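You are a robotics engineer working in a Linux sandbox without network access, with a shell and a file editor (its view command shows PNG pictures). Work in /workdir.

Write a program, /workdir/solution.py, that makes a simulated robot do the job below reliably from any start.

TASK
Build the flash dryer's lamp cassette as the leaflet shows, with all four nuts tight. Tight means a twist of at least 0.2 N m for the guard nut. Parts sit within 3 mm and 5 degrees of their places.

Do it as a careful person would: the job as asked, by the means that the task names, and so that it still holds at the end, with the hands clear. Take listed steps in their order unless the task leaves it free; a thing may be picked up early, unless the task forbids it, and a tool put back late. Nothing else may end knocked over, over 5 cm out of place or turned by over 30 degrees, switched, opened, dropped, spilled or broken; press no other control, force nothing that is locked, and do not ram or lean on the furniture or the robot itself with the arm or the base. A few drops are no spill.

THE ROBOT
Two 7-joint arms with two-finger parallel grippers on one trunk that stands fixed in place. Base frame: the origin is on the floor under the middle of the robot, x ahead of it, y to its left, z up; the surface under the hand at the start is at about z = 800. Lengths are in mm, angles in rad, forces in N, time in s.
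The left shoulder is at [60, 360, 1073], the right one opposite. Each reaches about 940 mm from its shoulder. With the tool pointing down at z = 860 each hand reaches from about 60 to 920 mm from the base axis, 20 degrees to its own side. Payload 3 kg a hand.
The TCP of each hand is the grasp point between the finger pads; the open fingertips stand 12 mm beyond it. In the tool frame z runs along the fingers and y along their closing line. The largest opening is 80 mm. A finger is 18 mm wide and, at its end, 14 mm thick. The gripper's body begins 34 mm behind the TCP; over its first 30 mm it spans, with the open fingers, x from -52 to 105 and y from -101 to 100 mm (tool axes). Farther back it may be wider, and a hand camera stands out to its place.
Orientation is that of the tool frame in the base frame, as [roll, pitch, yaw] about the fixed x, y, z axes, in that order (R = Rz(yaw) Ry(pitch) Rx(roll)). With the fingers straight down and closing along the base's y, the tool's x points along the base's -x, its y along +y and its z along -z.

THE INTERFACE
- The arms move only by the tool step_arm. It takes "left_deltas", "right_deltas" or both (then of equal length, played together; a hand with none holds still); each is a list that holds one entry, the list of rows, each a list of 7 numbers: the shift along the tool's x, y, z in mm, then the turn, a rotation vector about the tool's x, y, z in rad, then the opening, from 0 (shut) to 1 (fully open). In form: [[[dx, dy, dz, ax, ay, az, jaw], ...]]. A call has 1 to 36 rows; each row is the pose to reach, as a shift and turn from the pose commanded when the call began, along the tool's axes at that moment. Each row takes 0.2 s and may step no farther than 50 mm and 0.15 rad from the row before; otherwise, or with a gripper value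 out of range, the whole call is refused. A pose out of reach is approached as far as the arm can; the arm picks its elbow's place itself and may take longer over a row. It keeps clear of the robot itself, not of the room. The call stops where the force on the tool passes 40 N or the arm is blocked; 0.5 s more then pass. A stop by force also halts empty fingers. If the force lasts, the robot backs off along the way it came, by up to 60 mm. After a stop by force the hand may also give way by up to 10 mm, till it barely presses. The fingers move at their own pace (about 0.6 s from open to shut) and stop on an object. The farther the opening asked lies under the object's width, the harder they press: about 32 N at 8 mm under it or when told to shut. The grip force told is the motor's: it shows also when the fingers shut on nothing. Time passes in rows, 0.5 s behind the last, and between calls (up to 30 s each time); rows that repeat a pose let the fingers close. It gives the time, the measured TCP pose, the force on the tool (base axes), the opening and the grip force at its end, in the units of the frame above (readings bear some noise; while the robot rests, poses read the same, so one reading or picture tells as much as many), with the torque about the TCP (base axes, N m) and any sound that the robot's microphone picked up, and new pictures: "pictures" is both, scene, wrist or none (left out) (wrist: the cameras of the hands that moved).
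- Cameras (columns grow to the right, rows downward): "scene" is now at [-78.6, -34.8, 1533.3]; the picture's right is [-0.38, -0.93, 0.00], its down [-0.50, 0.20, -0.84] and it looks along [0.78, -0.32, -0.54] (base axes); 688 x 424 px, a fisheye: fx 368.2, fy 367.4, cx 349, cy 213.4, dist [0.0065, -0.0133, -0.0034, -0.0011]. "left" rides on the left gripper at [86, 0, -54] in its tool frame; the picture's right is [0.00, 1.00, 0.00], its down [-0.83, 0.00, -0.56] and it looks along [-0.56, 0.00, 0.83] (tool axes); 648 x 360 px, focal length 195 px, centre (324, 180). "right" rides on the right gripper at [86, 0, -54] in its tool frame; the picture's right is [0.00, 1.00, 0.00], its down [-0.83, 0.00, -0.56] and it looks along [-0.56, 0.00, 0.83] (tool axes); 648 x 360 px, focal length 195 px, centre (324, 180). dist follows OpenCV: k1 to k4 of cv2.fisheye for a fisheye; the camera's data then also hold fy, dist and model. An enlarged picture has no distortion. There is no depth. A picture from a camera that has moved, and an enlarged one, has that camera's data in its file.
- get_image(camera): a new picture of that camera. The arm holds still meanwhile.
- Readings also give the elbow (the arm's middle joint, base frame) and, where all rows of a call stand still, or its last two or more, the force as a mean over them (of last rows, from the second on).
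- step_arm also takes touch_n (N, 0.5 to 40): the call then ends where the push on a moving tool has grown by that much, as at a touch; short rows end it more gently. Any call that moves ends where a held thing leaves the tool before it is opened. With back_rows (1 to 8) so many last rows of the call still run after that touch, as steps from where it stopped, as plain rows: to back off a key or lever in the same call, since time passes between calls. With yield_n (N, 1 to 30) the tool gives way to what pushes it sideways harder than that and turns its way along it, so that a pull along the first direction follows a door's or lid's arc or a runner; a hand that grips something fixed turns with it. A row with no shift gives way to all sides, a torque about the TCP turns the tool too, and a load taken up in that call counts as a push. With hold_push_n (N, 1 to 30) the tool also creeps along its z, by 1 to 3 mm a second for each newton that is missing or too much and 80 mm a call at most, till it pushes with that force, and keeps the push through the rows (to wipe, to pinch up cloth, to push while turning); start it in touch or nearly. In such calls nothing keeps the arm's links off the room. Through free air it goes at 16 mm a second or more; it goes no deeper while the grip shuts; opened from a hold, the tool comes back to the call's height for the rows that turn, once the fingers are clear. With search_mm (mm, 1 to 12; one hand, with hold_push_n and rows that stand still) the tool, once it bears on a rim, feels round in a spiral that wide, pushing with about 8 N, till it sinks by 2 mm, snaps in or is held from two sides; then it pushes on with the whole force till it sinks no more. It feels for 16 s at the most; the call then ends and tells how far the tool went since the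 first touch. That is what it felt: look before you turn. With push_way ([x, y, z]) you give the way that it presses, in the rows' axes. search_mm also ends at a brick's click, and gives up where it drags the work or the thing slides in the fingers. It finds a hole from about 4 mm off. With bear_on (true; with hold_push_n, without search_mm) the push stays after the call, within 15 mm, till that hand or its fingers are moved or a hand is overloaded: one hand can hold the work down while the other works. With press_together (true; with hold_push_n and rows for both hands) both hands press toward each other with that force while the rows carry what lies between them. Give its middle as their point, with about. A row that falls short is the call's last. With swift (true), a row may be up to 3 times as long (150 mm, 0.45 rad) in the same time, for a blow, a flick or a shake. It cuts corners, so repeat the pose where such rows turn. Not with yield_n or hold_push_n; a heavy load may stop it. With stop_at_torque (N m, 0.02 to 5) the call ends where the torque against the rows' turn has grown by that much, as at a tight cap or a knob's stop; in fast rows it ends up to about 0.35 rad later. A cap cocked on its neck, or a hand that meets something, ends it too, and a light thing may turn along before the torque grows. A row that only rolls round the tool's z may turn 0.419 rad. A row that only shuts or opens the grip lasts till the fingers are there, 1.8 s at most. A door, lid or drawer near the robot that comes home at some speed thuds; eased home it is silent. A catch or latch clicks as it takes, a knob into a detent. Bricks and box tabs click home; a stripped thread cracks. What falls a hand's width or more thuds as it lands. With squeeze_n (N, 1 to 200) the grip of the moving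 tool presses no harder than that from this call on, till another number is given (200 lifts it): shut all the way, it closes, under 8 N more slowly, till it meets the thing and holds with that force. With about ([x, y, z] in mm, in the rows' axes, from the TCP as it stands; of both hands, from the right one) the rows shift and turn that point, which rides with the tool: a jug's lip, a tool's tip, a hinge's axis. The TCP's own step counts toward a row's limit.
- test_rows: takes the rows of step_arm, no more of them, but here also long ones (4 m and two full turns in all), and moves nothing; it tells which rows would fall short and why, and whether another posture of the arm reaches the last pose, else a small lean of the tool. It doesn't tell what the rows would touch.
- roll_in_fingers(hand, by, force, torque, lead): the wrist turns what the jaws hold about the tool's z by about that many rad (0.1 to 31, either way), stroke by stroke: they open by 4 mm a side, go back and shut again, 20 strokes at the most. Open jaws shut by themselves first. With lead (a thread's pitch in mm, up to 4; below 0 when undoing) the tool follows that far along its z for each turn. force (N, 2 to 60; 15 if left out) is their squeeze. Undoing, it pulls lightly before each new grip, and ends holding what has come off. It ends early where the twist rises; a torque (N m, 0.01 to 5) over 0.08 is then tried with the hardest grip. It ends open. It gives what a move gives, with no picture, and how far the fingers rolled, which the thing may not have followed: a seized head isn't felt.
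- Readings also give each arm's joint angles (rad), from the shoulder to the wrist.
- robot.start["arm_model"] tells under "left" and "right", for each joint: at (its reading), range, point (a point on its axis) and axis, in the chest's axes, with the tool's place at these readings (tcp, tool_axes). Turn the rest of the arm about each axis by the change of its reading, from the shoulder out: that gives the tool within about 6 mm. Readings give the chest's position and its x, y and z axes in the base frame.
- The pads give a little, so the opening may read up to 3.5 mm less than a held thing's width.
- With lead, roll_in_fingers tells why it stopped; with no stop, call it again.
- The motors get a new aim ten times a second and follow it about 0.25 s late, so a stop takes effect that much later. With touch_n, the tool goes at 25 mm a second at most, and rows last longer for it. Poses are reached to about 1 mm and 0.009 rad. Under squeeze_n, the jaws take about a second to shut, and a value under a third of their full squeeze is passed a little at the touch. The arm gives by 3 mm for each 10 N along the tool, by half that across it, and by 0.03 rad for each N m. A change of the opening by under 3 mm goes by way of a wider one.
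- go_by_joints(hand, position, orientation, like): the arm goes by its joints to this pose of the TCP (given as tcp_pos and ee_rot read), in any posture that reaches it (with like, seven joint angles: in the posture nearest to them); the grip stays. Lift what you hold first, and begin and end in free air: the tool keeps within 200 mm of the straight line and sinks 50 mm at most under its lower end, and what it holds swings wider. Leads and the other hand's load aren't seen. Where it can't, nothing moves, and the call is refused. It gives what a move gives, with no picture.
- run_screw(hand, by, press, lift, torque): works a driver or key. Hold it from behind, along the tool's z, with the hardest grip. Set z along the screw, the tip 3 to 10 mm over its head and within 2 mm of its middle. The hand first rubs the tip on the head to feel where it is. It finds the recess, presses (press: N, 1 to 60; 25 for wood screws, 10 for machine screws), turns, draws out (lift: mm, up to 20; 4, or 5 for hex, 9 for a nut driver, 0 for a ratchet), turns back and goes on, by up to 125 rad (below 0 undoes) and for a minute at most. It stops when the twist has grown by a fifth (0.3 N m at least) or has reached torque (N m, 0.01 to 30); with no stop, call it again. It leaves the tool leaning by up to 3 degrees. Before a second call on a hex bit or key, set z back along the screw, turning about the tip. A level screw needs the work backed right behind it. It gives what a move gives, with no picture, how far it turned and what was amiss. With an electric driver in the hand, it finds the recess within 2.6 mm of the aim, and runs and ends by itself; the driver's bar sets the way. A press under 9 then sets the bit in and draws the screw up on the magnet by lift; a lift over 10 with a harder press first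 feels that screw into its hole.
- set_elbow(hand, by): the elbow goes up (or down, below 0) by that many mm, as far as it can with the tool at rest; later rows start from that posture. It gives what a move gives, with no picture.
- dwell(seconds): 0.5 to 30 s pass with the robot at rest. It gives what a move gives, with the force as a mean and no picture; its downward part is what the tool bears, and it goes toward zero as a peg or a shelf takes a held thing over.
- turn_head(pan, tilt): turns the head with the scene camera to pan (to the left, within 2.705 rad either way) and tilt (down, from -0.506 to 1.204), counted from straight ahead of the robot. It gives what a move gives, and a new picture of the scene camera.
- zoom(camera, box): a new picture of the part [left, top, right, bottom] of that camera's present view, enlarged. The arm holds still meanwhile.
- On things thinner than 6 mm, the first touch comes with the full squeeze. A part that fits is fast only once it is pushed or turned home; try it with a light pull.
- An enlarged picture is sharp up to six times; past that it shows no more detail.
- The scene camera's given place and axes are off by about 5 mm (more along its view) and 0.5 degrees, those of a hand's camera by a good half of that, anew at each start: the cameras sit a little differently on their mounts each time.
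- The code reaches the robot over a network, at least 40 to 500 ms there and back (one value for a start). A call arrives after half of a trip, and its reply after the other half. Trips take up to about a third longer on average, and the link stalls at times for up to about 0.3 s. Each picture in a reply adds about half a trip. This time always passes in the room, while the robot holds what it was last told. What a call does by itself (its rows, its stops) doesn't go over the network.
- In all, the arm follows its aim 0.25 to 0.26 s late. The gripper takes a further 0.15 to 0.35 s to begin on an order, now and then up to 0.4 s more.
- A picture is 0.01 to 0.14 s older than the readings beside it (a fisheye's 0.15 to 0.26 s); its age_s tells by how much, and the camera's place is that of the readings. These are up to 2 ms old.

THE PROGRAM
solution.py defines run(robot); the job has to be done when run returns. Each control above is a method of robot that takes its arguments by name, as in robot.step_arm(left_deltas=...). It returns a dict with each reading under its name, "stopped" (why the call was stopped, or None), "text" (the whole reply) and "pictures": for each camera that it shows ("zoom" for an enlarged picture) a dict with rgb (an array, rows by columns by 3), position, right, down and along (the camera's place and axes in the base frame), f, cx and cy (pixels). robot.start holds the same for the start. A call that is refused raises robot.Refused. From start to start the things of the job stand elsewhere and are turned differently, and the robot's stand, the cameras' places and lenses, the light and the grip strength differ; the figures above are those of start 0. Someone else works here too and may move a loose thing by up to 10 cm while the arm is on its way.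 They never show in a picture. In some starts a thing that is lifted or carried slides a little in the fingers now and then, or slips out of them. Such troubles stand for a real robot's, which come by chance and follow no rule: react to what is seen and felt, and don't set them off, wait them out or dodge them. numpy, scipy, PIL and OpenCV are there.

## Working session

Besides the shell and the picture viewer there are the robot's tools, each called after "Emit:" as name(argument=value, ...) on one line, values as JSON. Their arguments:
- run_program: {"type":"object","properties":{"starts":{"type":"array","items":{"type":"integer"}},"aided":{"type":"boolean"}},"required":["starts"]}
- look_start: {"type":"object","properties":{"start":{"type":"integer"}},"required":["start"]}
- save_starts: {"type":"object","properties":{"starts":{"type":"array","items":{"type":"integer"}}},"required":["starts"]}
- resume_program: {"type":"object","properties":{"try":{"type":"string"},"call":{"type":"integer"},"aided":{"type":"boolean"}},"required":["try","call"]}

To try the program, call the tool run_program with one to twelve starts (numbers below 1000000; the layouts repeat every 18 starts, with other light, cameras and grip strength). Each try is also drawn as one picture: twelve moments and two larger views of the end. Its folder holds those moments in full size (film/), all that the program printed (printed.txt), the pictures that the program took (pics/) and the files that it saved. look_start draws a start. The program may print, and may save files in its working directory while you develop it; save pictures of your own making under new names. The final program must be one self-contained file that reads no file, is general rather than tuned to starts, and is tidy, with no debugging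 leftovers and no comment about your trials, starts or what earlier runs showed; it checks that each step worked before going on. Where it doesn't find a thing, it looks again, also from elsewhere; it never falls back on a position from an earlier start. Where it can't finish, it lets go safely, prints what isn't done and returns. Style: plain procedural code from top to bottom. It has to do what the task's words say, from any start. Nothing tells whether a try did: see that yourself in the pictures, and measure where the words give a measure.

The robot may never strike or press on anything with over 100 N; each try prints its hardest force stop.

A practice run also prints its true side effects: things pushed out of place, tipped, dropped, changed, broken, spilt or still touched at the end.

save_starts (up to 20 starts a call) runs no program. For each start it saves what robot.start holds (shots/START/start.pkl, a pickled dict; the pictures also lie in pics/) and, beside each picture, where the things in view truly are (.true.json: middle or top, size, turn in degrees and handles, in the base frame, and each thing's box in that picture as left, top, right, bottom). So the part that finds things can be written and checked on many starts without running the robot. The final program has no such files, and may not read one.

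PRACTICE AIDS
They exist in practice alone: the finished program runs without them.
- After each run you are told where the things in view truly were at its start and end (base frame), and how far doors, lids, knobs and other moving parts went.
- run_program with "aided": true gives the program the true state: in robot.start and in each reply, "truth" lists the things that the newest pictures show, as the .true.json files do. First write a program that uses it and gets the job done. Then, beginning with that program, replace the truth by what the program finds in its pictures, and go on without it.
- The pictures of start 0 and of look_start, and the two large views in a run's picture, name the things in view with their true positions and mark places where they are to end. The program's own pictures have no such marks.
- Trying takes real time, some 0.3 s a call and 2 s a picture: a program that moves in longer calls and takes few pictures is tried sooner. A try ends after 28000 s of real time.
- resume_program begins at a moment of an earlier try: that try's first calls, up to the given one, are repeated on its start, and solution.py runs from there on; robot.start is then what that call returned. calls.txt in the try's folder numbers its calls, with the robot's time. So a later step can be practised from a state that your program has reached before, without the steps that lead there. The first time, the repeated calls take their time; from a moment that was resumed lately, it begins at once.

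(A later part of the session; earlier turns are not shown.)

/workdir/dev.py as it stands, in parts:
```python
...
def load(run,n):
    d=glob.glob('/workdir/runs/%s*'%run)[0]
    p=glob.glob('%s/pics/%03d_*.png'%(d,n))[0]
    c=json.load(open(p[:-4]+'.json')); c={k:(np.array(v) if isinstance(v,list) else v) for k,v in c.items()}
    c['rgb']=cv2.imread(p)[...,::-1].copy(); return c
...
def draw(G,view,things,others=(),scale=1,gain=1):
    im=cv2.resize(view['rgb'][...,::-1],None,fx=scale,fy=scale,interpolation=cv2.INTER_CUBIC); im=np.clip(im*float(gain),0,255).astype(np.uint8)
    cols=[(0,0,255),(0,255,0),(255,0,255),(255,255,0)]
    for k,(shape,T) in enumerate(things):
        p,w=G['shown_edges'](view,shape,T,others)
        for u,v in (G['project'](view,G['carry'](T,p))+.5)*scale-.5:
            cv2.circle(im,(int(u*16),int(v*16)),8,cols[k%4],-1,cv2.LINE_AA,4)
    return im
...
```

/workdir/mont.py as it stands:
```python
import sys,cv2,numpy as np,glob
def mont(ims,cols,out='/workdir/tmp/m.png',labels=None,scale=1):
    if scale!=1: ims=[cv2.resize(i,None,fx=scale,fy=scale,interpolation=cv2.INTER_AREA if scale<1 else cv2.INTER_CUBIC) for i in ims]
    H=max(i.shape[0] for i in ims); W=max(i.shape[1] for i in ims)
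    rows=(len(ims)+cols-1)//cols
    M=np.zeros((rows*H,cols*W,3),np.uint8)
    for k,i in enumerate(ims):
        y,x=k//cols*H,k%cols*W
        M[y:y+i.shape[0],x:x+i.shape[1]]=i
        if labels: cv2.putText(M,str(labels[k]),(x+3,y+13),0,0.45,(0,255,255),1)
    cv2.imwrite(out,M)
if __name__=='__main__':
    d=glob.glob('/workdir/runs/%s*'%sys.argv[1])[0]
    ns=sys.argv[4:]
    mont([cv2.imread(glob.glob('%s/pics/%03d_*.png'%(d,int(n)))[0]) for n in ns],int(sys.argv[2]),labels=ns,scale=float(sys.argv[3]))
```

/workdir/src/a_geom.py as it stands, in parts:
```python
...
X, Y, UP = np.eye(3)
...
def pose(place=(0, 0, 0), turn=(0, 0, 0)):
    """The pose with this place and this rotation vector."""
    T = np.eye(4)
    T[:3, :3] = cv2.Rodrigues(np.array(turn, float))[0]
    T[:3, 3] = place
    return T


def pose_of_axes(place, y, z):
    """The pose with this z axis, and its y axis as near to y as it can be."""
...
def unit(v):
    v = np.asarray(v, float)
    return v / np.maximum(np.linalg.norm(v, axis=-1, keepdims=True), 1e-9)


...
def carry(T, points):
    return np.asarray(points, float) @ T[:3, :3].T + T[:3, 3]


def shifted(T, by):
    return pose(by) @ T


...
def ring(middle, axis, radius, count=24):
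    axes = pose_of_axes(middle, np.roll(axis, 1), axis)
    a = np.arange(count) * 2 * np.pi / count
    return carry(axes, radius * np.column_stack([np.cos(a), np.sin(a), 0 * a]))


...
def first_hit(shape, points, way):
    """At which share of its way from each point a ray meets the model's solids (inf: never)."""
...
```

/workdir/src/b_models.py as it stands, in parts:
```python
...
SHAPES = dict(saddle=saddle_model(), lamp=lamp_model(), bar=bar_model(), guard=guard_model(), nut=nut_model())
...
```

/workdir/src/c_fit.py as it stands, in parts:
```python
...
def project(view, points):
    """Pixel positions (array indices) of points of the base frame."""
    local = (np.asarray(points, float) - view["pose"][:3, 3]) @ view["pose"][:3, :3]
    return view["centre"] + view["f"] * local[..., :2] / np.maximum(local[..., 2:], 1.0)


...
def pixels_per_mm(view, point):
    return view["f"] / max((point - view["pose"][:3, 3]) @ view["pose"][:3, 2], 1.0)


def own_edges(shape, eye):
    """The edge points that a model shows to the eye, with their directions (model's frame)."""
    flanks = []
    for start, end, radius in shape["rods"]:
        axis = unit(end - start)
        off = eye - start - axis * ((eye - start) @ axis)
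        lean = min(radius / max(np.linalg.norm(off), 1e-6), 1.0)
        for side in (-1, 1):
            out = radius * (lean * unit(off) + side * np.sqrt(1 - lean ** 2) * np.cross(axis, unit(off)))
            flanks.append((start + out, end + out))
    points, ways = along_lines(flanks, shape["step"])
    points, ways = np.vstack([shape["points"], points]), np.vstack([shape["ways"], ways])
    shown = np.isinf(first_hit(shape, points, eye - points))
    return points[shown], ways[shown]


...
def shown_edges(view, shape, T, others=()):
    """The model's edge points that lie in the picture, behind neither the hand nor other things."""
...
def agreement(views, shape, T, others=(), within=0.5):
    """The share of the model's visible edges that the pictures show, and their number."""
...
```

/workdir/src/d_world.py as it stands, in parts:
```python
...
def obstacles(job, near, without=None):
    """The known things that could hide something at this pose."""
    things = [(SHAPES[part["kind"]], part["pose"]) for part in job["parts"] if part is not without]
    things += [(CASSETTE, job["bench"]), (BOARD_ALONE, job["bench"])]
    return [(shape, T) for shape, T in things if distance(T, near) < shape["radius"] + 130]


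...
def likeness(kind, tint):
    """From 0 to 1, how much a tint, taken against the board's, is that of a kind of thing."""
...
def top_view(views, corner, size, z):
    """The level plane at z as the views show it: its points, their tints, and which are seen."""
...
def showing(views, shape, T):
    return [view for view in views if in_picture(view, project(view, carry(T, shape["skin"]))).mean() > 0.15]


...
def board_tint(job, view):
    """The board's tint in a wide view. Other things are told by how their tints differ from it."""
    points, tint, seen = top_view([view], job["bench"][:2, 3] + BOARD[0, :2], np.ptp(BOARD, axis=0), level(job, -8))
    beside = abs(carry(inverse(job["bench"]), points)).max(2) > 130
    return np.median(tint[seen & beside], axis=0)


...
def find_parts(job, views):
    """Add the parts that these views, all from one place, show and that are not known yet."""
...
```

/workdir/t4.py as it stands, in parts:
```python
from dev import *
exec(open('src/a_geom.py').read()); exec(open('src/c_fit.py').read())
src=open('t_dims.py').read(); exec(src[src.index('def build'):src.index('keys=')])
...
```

Emit:
run_program(starts=[0], aided=true)

```text
start 0: the program ran to its end; ended at 1132 s after 498 calls; force stops 0; side effects: none; picture: runs/012_start0/film.png
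truly, at the start (base frame, mm): lamp saddle middle [613.0, 317.0, 824.0], turned 0.0 degrees; lamp saddle middle [877.0, 242.0, 812.0], turned -93.0 degrees; lamp saddle middle [519.0, -24.0, 824.0], turned -120.0 degrees; lamp saddle middle [851.0, -9.0, 824.0], turned 154.0 degrees; lamp saddle middle [522.0, 82.0, 824.0], turned 53.0 degrees; lamp saddle middle [684.0, 380.0, 812.0], turned -10.0 degrees; lamp saddle middle [887.0, 296.0, 812.0], turned -88.0 degrees; lamp saddle middle [758.0, 376.0, 812.0], turned 96.0 degrees; quartz lamp middle [716.0, 230.0, 829.0], turned -90.0 degrees; quartz lamp middle [754.0, 230.0, 829.0], turned -90.0 degrees; quartz lamp middle [792.0, 230.0, 829.0], turned -90.0 degrees; quartz lamp middle [774.0, 103.0, 818.0], turned 180.0 degrees; keeper bar middle [547.0, 230.0, 825.0], turned -90.0 degrees; keeper bar middle [547.0, -290.0, 825.0], turned -90.0 degrees; lamp guard middle [745.0, -290.0, 822.0], turned -90.0 degrees; guard nut middle [866.0, -134.0, 811.0], turned -68.0 degrees
truly, at the end (base frame, mm): lamp saddle middle [613.0, 317.0, 824.0], turned 0.0 degrees; lamp saddle middle [877.0, 242.0, 812.0], turned -93.0 degrees; lamp saddle middle [519.0, -24.0, 824.0], turned -120.0 degrees; lamp saddle middle [851.0, -9.0, 824.0], turned 154.0 degrees; lamp saddle middle [522.0, 82.0, 824.0], turned 53.0 degrees; lamp saddle middle [684.0, 380.0, 812.0], turned -10.0 degrees; lamp saddle middle [887.0, 296.0, 812.0], turned -88.0 degrees; lamp saddle middle [758.0, 376.0, 812.0], turned 96.0 degrees; quartz lamp middle [716.0, 230.0, 829.0], turned -90.0 degrees; quartz lamp middle [754.0, 230.0, 829.0], turned -90.0 degrees; quartz lamp middle [792.0, 230.0, 829.0], turned -90.0 degrees; quartz lamp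 middle [774.0, 103.0, 818.0], turned 180.0 degrees; keeper bar middle [547.0, 230.0, 825.0], turned -90.0 degrees; keeper bar middle [547.0, -290.0, 825.0], turned -90.0 degrees; lamp guard middle [745.0, -290.0, 822.0], turned -90.0 degrees; guard nut middle [866.0, -134.0, 811.0], turned -68.0 degrees
stopped: too many moves went wrong
```

```bash
cd /workdir; cat $(ls -d runs/* | tail -1)/log.txt | cut -c1-200 | head -120
```

```text
5 7 bench 0.74
8 10 leaflet (1.00 240) <254.6 36.4 -16.7 y4.0 t28.4>
8 10   travel right <380.1 -640.4 1080.1 y-179.9 t179.8> -> <670.4 -22.0 945.1 y124.0 t180.0> at (1080 1080 945 945) (380 380 670 670)
10 17   travel right <669.6 -23.0 942.5 y123.7 t180.0> -> <600.4 -60.8 945.1 y-151.0 t155.0> at (942 942 945 945) (670 670 600 600)
12 22   travel right <601.1 -61.1 946.2 y-150.7 t154.8> -> <670.4 -22.0 945.1 y-61.0 t180.0> at (946 946 945 945) (601 601 670 670)
14 27   travel right <671.2 -22.0 944.8 y-61.2 t179.5> -> <661.6 -26.9 945.1 y29.0 t155.0> at (945 945 945 945) (671 671 662 662)
16 33 calibrated right (-1.36 1.96 -3.34) (-2.05 2.14 -2.17 -0.10 1.03 -0.18) <673.9 -30.5 820.4 y0.3 t0.3> ((0.81 1318) (0.76 1454) (0.80 1216) (0.82 1322))
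16 33   travel right <661.1 -27.1 944.1 y29.1 t154.8> -> <380.0 -640.0 1080.0 y180.0 t180.0> at (944 944 1080 1080) (661 661 380 380)
18 43   travel left <379.7 639.8 1079.9 y-179.9 t179.8> -> <665.5 -25.1 945.4 y-127.5 t180.0> at (1080 1080 945 945) (380 380 665 665)
20 48   travel left <665.0 -25.8 949.9 y-127.4 t179.5> -> <598.0 17.8 945.4 y147.5 t155.0> at (950 950 945 945) (665 665 598 598)
22 54   travel left <598.1 17.7 943.8 y147.3 t155.2> -> <665.5 -25.1 945.4 y57.5 t180.0> at (944 944 945 945) (598 598 665 665)
24 59   travel left <665.3 -24.4 945.1 y57.7 t180.0> -> <657.0 -19.7 945.4 y-32.5 t155.0> at (945 945 945 945) (665 665 657 657)
26 64 calibrated left (1.58 0.36 4.30) (-7.31 0.92 -2.01 1.94 0.73 -1.29) <675.0 -29.6 819.7 y0.1 t0.3> ((0.74 1249) (0.71 1458) (0.81 1234) (0.78 1385))
26 64   travel left <656.8 -20.1 945.8 y-32.5 t155.2> -> <380.0 640.0 1080.0 y180.0 t180.0> at (946 946 1080 1080) (657 657 380 380)
29 75 scene (7.62 2.37 -0.23) (-0.63 4.74 1.52 -0.66 0.03 -0.08) (0.78 1448)
30 75 leaflet (1.00 240) <253.8 35.5 -16.8 y4.1 t29.2>
30 75 STATE 19 open; real 64 cpu 4
37 75    there? guard <744.2 -288.6 822.2 y0.0 t0.0> 0.81 2253 0.58
37 75    there? bar <549.8 230.8 820.9 y90.0 t0.1> 0.81 373 0.79
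37 75    there? bar <552.7 -290.8 818.5 y89.7 t0.3> 0.87 385 0.84
37 75    there? lamp <791.2 229.8 829.2 y90.1 t0.0> 0.79 448 0.96
37 75    there? lamp <757.4 230.8 825.8 y90.3 t0.1> 0.84 446 0.95
37 75    there? lamp <715.6 229.8 828.8 y90.2 t0.1> 0.85 442 0.94
37 75    there? lamp <772.2 103.2 818.8 y180.0 t0.1> 0.77 528 0.93
37 75    there? nut <518.0 -75.2 819.2 y-0.2 t2.7> 0.97 115 1.00
37 75    there? nut <573.4 -468.2 808.0 y0.0 t1.7> 0.89 106 1.00
37 75    there? nut <646.3 -453.4 808.2 y-0.0 t2.7> 0.86 202 0.99
37 75    there? nut <865.0 -132.8 811.5 y79.1 t21.0> 0.83 91 0.88
37 75    there? saddle <885.1 295.9 812.9 y93.5 t88.1> 0.74 181 0.23
37 75    there? saddle <613.1 316.7 823.1 y-0.3 t1.8> 0.80 332 0.19
37 75    there? saddle <683.2 379.2 812.2 y170.1 t2.1> 0.74 376 0.15
37 75    there? saddle <519.8 -23.6 823.0 y60.0 t1.3> 0.87 346 0.27
37 75    there? saddle <866.6 -8.1 812.8 y154.2 t2.4> 0.83 151 0.17
37 75    there? saddle <522.5 82.2 823.0 y53.0 t1.1> 0.89 189 0.21
37 75    there? saddle <757.2 375.5 812.0 y98.2 t1.0> 0.79 342 0.16
37 75    there? saddle <875.8 242.3 812.7 y88.1 t2.2> 0.80 159 0.13
37 75 STATE 19 open; real 83 cpu 15
37 75 PLAN left saddle <522.5 82.2 823.0 y53.0 t1.1> <522.4 82.1 830.0 y143.0 t178.9> 34.00 True 0.52
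37 75   travel left <380.2 639.6 1080.3 y179.9 t179.8> -> <522.4 82.1 930.0 y143.0 t178.9> at (1080 1080 930 930) (380 380 522 522)
39 95   refit saddle <522.5 82.2 823.0 y53.0 t1.1> -> <522.8 82.2 822.4 y52.9 t0.6>
39 95    there? saddle <522.8 82.2 822.4 y52.9 t0.6> 0.96 144 0.05
41 95    there? saddle <583.6 48.2 852.1 y-101.4 t130.5> 0.60 138 0.09
41 95 STATE 19 open; real 97 cpu 17
41 95 PLAN left saddle <583.6 48.2 852.1 y-101.4 t130.5> <579.0 44.5 857.5 y88.6 t139.4> 38.00 False 14.94
41 95   travel left <524.3 82.1 929.4 y143.0 t179.1> -> <579.0 44.5 957.5 y88.6 t139.4> at (929 929 958 958) (524 524 579 579)
43 108   refit saddle <583.6 48.2 852.1 y-101.4 t130.5> -> <581.6 47.6 851.5 y3.9 t72.0>
43 108    there? saddle <581.6 47.6 851.5 y3.9 t72.0> 0.37 155 0.09
45 108    there? saddle <601.2 44.9 845.7 y-91.6 t102.4> 0.71 260 0.71
45 108 STATE 19 open; real 112 cpu 24
45 108 PLAN left saddle <601.2 44.9 845.7 y-91.6 t102.4> <599.8 42.2 853.1 y92.0 t163.3> 38.00 False 13.27
45 108   travel left <577.5 44.3 959.4 y88.8 t139.5> -> <599.8 42.2 953.1 y92.0 t163.3> at (959 959 953 953) (577 577 600 600)
47 115   refit saddle <601.2 44.9 845.7 y-91.6 t102.4> -> <602.1 37.9 836.0 y4.2 t62.7>
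47 115    there? saddle <602.1 37.9 836.0 y4.2 t62.7> 0.48 160 0.70
49 115    there? saddle <607.9 -63.7 834.6 y88.6 t91.6> 0.73 167 0.86
49 115 STATE 19 open; real 121 cpu 28
49 115 PLAN left saddle <607.9 -63.7 834.6 y88.6 t91.6> <607.6 -63.7 844.6 y90.9 t178.4> 38.00 False 13.32
49 115   travel left <600.4 42.1 953.0 y91.8 t163.2> -> <607.6 -63.7 944.6 y90.9 t178.4> at (953 953 945 945) (600 600 608 608)
51 125   refit saddle <607.9 -63.7 834.6 y88.6 t91.6> -> <609.1 -85.8 816.9 y88.2 t91.9>
51 125    there? saddle <609.1 -85.8 816.9 y88.2 t91.9> 0.56 94 0.87
51 125   travel left <607.7 -63.9 944.5 y91.0 t178.1> -> <608.8 -85.8 869.7 y90.9 t178.4> at (944 944 870 870) (608 608 609 609)
53 127   refit saddle <609.1 -85.8 816.9 y88.2 t91.9> -> <608.9 -86.0 813.6 y87.3 t92.8>
53 127    there? saddle <608.9 -86.0 813.6 y87.3 t92.8> 0.36 60 1.00
55 127    there? saddle <608.9 -92.4 830.7 y110.5 t92.4> 0.57 356 0.39
55 127 STATE 19 open; real 136 cpu 34
55 127 PLAN left saddle <608.9 -92.4 830.7 y110.5 t92.4> <609.4 -93.6 844.7 y84.0 t174.7> 38.00 False 14.84
55 127   travel left <608.3 -86.5 871.4 y91.0 t178.5> -> <609.4 -93.6 944.7 y84.0 t174.7> at (874 874 945 945) (608 608 609 609)
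57 136   refit saddle <608.9 -92.4 830.7 y110.5 t92.4> -> <608.3 -99.2 825.2 y178.7 t95.6>
57 136    there? saddle <608.3 -99.2 825.2 y178.7 t95.6> 0.52 143 0.00
59 136    there? saddle <588.3 26.5 843.8 y-94.1 t82.2> 0.54 50 0.00
59 136    there? saddle <611.1 -59.0 835.3 y-87.6 t82.3> 0.61 334 0.87
59 136 STATE 19 open; real 148 cpu 41
59 136 PLAN left saddle <611.1 -59.0 835.3 y-87.6 t82.3> <612.0 -57.9 842.2 y91.0 t167.9> 38.00 False 12.02
59 136   travel left <609.3 -92.1 943.4 y83.9 t174.8> -> <612.0 -57.9 942.2 y91.0 t167.9> at (943 943 942 942) (609 609 612 612)
61 145   refit saddle <611.1 -59.0 835.3 y-87.6 t82.3> -> <611.5 -54.9 851.7 y179.7 t110.4>
61 145    there? saddle <611.5 -54.9 851.7 y179.7 t110.4> 0.64 168 1.00
61 145   travel left <612.6 -58.4 940.9 y90.7 t168.1> -> <612.4 -53.8 900.6 y91.0 t167.9> at (941 941 901 901) (613 613 612 612)
63 148   refit saddle <611.5 -54.9 851.7 y179.7 t110.4> -> <611.8 -54.4 851.7 y179.9 t109.8>
63 148    there? saddle <611.8 -54.4 851.7 y179.9 t109.8> 0.20 123 0.53
65 148    there? saddle <665.7 22.0 837.3 y176.1 t106.8> 0.58 158 0.78
65 148 STATE 19 open; real 160 cpu 46
65 148 PLAN left saddle <665.7 22.0 837.3 y176.1 t106.8> <666.3 24.0 844.0 y-179.3 t162.4> 38.00 False 12.32
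65 148   travel left <612.6 -53.3 900.9 y91.2 t167.8> -> <666.3 24.0 944.0 y-179.3 t162.4> at (901 901 944 944) (613 613 666 666)
67 156   refit saddle <665.7 22.0 837.3 y176.1 t106.8> -> <651.8 28.1 858.2 y93.9 t156.2>
67 156    there? saddle <651.8 28.1 858.2 y93.9 t156.2> 0.35 173 0.34
69 156    there? saddle <606.2 30.3 832.0 y-179.7 t88.8> 0.80 334 0.98
69 156 STATE 19 open; real 170 cpu 49
69 156 PLAN left saddle <606.2 30.3 832.0 y-179.7 t88.8> <605.7 30.1 842.0 y-179.7 t176.8> 38.00 False 12.34
69 156   travel left <667.1 23.1 945.1 y-179.4 t162.4> -> <605.7 30.1 942.0 y-179.7 t176.8> at (945 945 942 942) (667 667 606 606)
71 165   refit saddle <606.2 30.3 832.0 y-179.7 t88.8> -> <606.9 30.1 823.3 y-179.8 t91.4>
71 165    there? saddle <606.9 30.1 823.3 y-179.8 t91.4> 0.52 88 0.01
73 165    there? saddle <600.4 8.5 834.9 y179.7 t87.4> 0.65 336 0.87
73 165 STATE 19 open; real 180 cpu 54
73 165 PLAN left saddle <600.4 8.5 834.9 y179.7 t87.4> <599.2 8.2 841.7 y-179.5 t169.8> 38.00 False 12.09
73 165   travel left <604.9 29.5 940.6 y-179.7 t176.7> -> <599.2 8.2 941.7 y-179.5 t169.8> at (941 941 942 942) (605 605 599 599)
75 171   refit saddle <600.4 8.5 834.9 y179.7 t87.4> -> <608.1 6.3 820.0 y180.0 t84.1>
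75 171    there? saddle <608.1 6.3 820.0 y180.0 t84.1> 0.51 96 0.00
77 171    there? saddle <599.1 -16.5 835.2 y-0.7 t87.1> 0.67 346 0.59
77 171 STATE 19 open; real 187 cpu 57
77 171 PLAN left saddle <599.1 -16.5 835.2 y-0.7 t87.1> <599.3 -16.2 842.1 y177.7 t176.9> 38.00 False 12.51
77 171   travel left <599.2 8.5 942.6 y-179.7 t170.1> -> <599.3 -16.2 942.1 y177.7 t176.9> at (943 943 942 942) (599 599 599 599)
79 177   refit saddle <599.1 -16.5 835.2 y-0.7 t87.1> -> <608.6 -17.4 819.3 y-0.4 t83.8>
79 177    there? saddle <608.6 -17.4 819.3 y-0.4 t83.8> 0.62 86 0.00
81 177    there? saddle <601.8 -43.4 837.4 y98.4 t65.6> 0.54 352 0.70
81 177    there? saddle <599.8 -38.0 836.9 y-179.6 t75.1> 0.54 340 0.64
81 177    there? saddle <599.7 -43.5 837.3 y0.3 t72.3> 0.53 336 0.70
81 177    there? saddle <522.2 82.7 823.0 y52.4 t1.9> 0.83 177 0.40
81 177 STATE 19 open; real 197 cpu 63
81 177 PLAN left saddle <613.1 316.7 823.1 y-0.3 t1.8> <612.9 316.7 830.1 y89.8 t178.2> 34.00 True 0.02
81 177   travel left <599.8 -16.3 942.6 y177.8 t177.3> -> <612.9 316.7 930.1 y89.8 t178.2> at (943 943 930 930) (600 600 613 613)
83 187   refit saddle <613.1 316.7 823.1 y-0.3 t1.8> -> <613.5 317.0 822.4 y0.3 t0.5>
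83 187    there? saddle <613.5 317.0 822.4 y0.3 t0.5> 0.89 137 0.25
83 187   travel left <612.5 316.7 930.1 y89.8 t178.4> -> <613.3 317.0 869.7 y89.8 t178.2> at (930 930 870 870) (613 613 613 613)
85 190   refit saddle <613.5 317.0 822.4 y0.3 t0.5> -> <613.4 317.6 822.9 y-0.2 t1.1>
85 190    there? saddle <613.4 317.6 822.9 y-0.2 t1.1> 0.97 142 0.00
87 190    there? saddle <528.8 249.5 826.8 y5.4 t138.2> 0.49 124 0.11
87 190    there? saddle <613.4 312.1 827.5 y89.1 t131.3> 0.47 344 0.07
87 190    there? saddle <613.8 318.0 823.6 y1.4 t3.8> 0.80 296 0.01
87 190    there? saddle <517.4 234.1 826.1 y134.2 t151.1> 0.21 105 0.12
87 190    there? saddle <657.2 91.0 832.7 y42.7 t19.1> 0.71 111 0.04
87 190    there? saddle <522.3 224.1 827.1 y-100.0 t105.5> 0.56 59 0.14
```

```bash
cd /workdir && cat >> dev.py <<'E'
def src(G):
    for f in sorted(glob.glob('/workdir/src/*.py')): exec(compile(open(f).read(),f,'exec'),G)
def unpickle(p):
    out=[]
    with open(p,'rb') as f:
        while True:
            try: out.append(pickle.load(f))
            except EOFError: return out
class Run:
    """views by call number: R[n]; job state at or before call n: R.job(n)"""
    def __init__(s,G,run):
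        s.G=G;s.d=glob.glob('/workdir/runs/%s*'%run)[0] if '_' not in run else '/workdir/runs/'+run;V=unpickle(s.d+'/views.pkl');P=sorted(glob.glob(s.d+'/pics/*_zoom.png'),key=lambda p:int(p.split('/')[-1].split('_')[0]))
        assert len(V)==len(P),(len(V),len(P));s.V={v['call']:dict(v,path=p) for v,p in zip(V,P)};s.S=unpickle(s.d+'/states.pkl')
    def __getitem__(s,n):
        G=s.G;v=dict(s.V[n],rgb=cv2.imread(s.V[n]['path'])[...,::-1].copy(),slopes={},fingers=[])
        if v['camera']!='scene': v['fingers']=[(G['model'](blocks=G['finger_blocks'](v['gap']-1)+G['HAND_BLOCKS'][:1]),v['tool'])]
        return v
    def im(s,n,gain=1): return np.clip(cv2.imread(s.V[n]['path'])*float(gain),0,255).astype('uint8')
    def job(s,n):
        import copy
        j=copy.deepcopy([k for c,k in s.S if c<=n][-1]);j['readings']={'chest position':[0,0,1073]};j['fixed']=s.G['fixed_heights'](j);return j
    def show(s,ns,cols=3,scale=.66,gain=1): mont([s.im(n,gain) for n in ns],cols,labels=ns,scale=scale)
E
python3 - <<'E'
from dev import *
src(globals());R=Run(globals(),'012');R.show([39,83,85,40,68,69,9+1,20,26])
E
```

```text
(no output)
```

View /workdir/tmp/m.png

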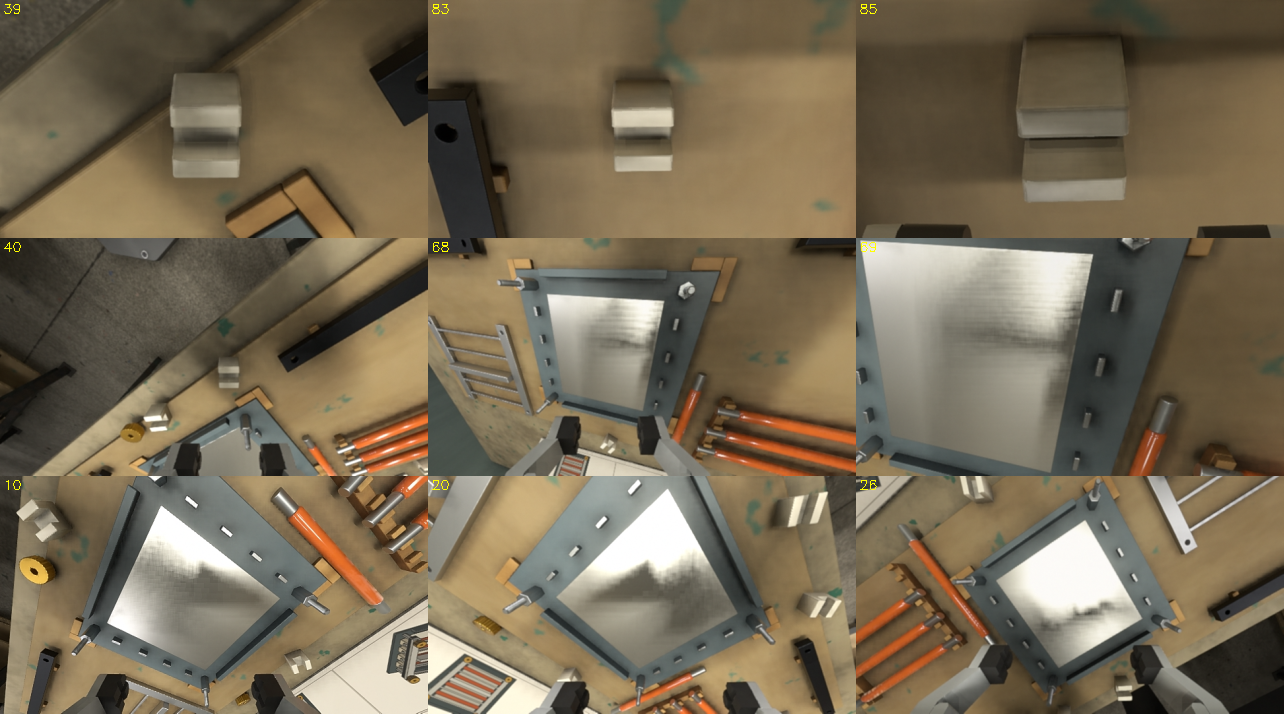

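```bash
cd /workdir && cat > t9.py <<'E'
from dev import *
import time
src(globals());R=Run(globals(),'012');trace=lambda *a:None
TR=[t['centre'] for t in json.load(open('shots/0/pics/000_scene.true.json')) if 'saddle' in t['name']] if isinstance(json.load(open('shots/0/pics/000_scene.true.json')),list) else [t['centre'] for t in json.load(open('shots/0/pics/000_scene.true.json'))['things'] if 'saddle' in t['name']]
ns=sorted(R.V);pairs=[n for n in ns if n>38 and n+1 in R.V and n-1 in R.V and n+2 not in R.V and R.V[n]['camera']!='scene']
print(len(pairs));D=[]
def is_there(views,kind,T,others):
    if kind!='saddle': return False
    eye=views[0]['pose'][:3,3];d=min(np.linalg.norm(np.cross(np.array(c)-eye,unit(T[:3,3]-eye))) for c in TR)
    D.append(([v['call'] for v in views],T,d));return d<3
job=R.job(37)
for calls in [list(range(31,38))]+[[n,n+1] for n in pairs[:12]+pairs[12::3]]:
    job['parts']=[p for p in job['parts'] if p['kind']!='saddle'];find_parts(job,[R[n] for n in calls])
pickle.dump(D,open('tmp/D.pkl','wb'));print(len(D),sum(d<3 for _,_,d in D))
E
time python3 t9.py; cat > t10.py <<'E'
from dev import *
src(globals());R=Run(globals(),'012');job=R.job(37);job['parts']=[p for p in job['parts'] if p['kind']!='saddle']
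D=pickle.load(open('tmp/D.pkl','rb'));S=SHAPES['saddle'];F=[]
for calls,T,d in D:
    V=showing([R[n] for n in calls],S,T);o=obstacles(job,T)
    if not V: continue
    V=[max(V,key=lambda v:len(shown_edges(v,S,T,o)[0])+v['f']/100)]
    f=[d]
    for w in (.8,.5):
        sh,n=agreement(V,S,T,o,w);sight=pose_of_axes((0,0,0),Y,T[:3,3]-V[0]['pose'][:3,3])
        b=np.mean([agreement(V,S,shifted(T,s),o,w)[0] for s in carry(sight,ring((0,0,0),UP,3.5,7))]);f+=[sh,(sh-b)/(1-b)]
    F.append(f+[n,pixels_per_mm(V[0],T[:3,3]),calls[0]])
F=np.array(F);F=F[F[:,5]>25]
t=F[F[:,0]<3];f=F[F[:,0]>3]
print(t[np.argsort(t[:,2])][:14]);print(np.median(t,0));print(f[np.argsort(-f[:,2])][:12])
E
python3 t10.py
```

```text
76
420 43
[[  0.45   0.32   0.18   0.32   0.18 104.     0.66  76.  ]
 [  1.38   0.39   0.21   0.39   0.2  166.     1.25  86.  ]
 [  2.76   0.5    0.32   0.42   0.3  157.     2.17 228.  ]
 [  2.52   0.47   0.34   0.47   0.34 171.     0.65 253.  ]
 [  0.7    0.47   0.34   0.44   0.31 190.     1.34 497.  ]
 [  1.72   0.57   0.36   0.48   0.36 179.     1.78  86.  ]
 [  0.3    0.52   0.37   0.52   0.37 159.     0.63  76.  ]
 [  0.45   0.54   0.4    0.54   0.4  170.     0.64 253.  ]
 [  1.74   0.6    0.42   0.5    0.38 175.     1.79 349.  ]
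 [  1.22   0.56   0.44   0.56   0.44 159.     0.67  76.  ]
 [  2.29   0.56   0.45   0.56   0.45  94.     0.88  90.  ]
 [  2.49   0.6    0.46   0.6    0.46  80.     1.01 375.  ]
 [  1.08   0.64   0.51   0.64   0.51 138.     1.07 349.  ]
 [  0.98   0.65   0.57   0.65   0.57  95.     0.77 253.  ]]
[  0.7    0.74   0.66   0.67   0.62 171.     1.73  86.  ]
[[158.1    0.9    0.89   0.9    0.89  70.     1.04 297.  ]
 [ 83.61   0.9    0.87   0.9    0.88  86.     2.47 311.  ]
 [137.9    0.85   0.83   0.85   0.83 102.     1.19 413.  ]
 [155.71   0.83   0.81   0.83   0.81  78.     1.07 297.  ]
 [101.55   0.82   0.8    0.81   0.8  167.     1.74 471.  ]
 [ 96.44   0.82   0.79   0.81   0.78 112.     1.42 456.  ]
 [ 96.37   0.82   0.79   0.82   0.79 112.     1.42 456.  ]
 [ 99.77   0.84   0.79   0.79   0.74 167.     2.92  68.  ]
 [  8.27   0.82   0.79   0.82   0.79  63.     0.98  40.  ]
 [123.05   0.82   0.79   0.82   0.79 105.     1.1  387.  ]
 [ 96.37   0.82   0.79   0.82   0.79 112.     1.42 456.  ]
 [100.98   0.84   0.78   0.68   0.6  130.     2.14 429.  ]]
real	7m15.729s
user	7m24.788s
sys	0m1.473s
```

```bash
cd /workdir && cat >> t10.py <<'E'
ims=[]
def crop(v,T,o,S=S):
    c=project(v,T[:3,3]);r=int(30*pixels_per_mm(v,T[:3,3]));k=210/(2*r)
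    M=np.array([[k,0,105-k*c[0]],[0,k,105-k*c[1]]]);w=dict(v,rgb=cv2.warpAffine(v['rgb'],M,(210,210),flags=cv2.INTER_CUBIC),f=v['f']*k,centre=(v['centre']-c)*k+105)
    return draw(globals(),w,[(S,T)],o)
for row in [*f[np.argsort(-f[:,2])][:12],*t[np.argsort(t[:,2])][:12]]:
    calls,T,d=[x for x in D if x[2]==row[0]][0];o=obstacles(job,T);V=showing([R[n] for n in calls],S,T)
    ims.append(crop(max(V,key=lambda v:len(shown_edges(v,S,T,o)[0])+v['f']/100),T,o))
mont(ims,6)
E
python3 t10.py >/dev/null
```

```text
(no output)
```

View /workdir/tmp/m.png

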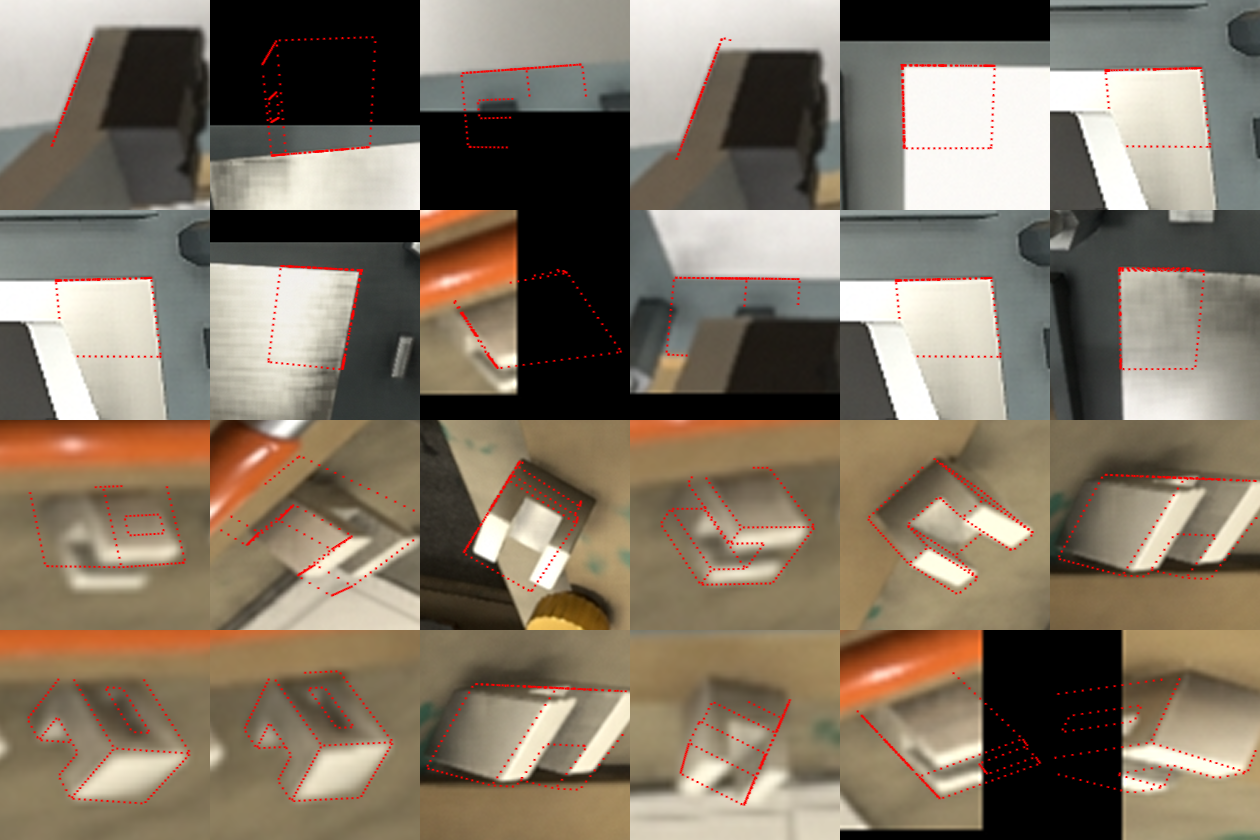

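```bash
cd /workdir && python3 - <<'E'
s=open('src/c_fit.py').read()
s=s.replace('''    shown = np.isinf(first_hit(shape, points, eye - points))
    return points[shown], ways[shown]
''','''    shown = np.flatnonzero(np.isinf(first_hit(shape, points, eye - points)))
    sight = pose_of_axes(eye, (0.5, 0.8, 0.3), eye)[:3, :2] * np.linalg.norm(eye)
    spots = np.floor(unit(points[shown] - eye) @ sight / shape["step"]) @ (1, 1e4)
    shown = np.sort(shown[np.unique(spots, return_index=True)[1]])
    return points[shown], ways[shown]
''').replace('''"""The edge points that a model shows to the eye, with their directions (model's frame)."""''','''"""The edge points that a model shows to the eye, one to a spot, with their directions (model's frame)."""''')
open('src/c_fit.py','w').write(s)
E
cat > t11.py <<'E'
from dev import *
src(globals());R=Run(globals(),'012');job=R.job(37);O=pickle.load(open('tmp/sc.pkl','rb'))
ims=[]
for V,C in [([R[n] for n in range(31,38)],job['bench'][:3,3]),(O[13][0][:5],O[13][1]),([R[68],R[40]],job['bench'][:3,3])]:
    job['bench']=pose(C);b=V[0].get('board');b=board_tint(job,V[1]) if b is None else b
    P,t,seen=top_view(V,C[:2]+(-230,-520),(540,1040),C[2]+4);t-=b
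    u=np.clip(128+t*(100,250,200),0,255).astype('uint8');m=cv2.medianBlur(u,31);d=(u.astype('float32')-m)/(100,250,200)
    old=likeness('saddle',t)*seen
    new=np.clip(np.min([(d[...,0]-.1)/.25,(t[...,2]-.04)/.06,(t[...,1]+.25)/.05],0),0,1)*seen
    g=lambda a:np.dstack([(a*255).astype('uint8')]*3)
    ims+=[x[::-1,::-1] for x in (u[...,[2,0,1]],g(old),g(new))]
mont(ims,3,scale=.85)
E
python3 t11.py
```

```text
(no output)
```

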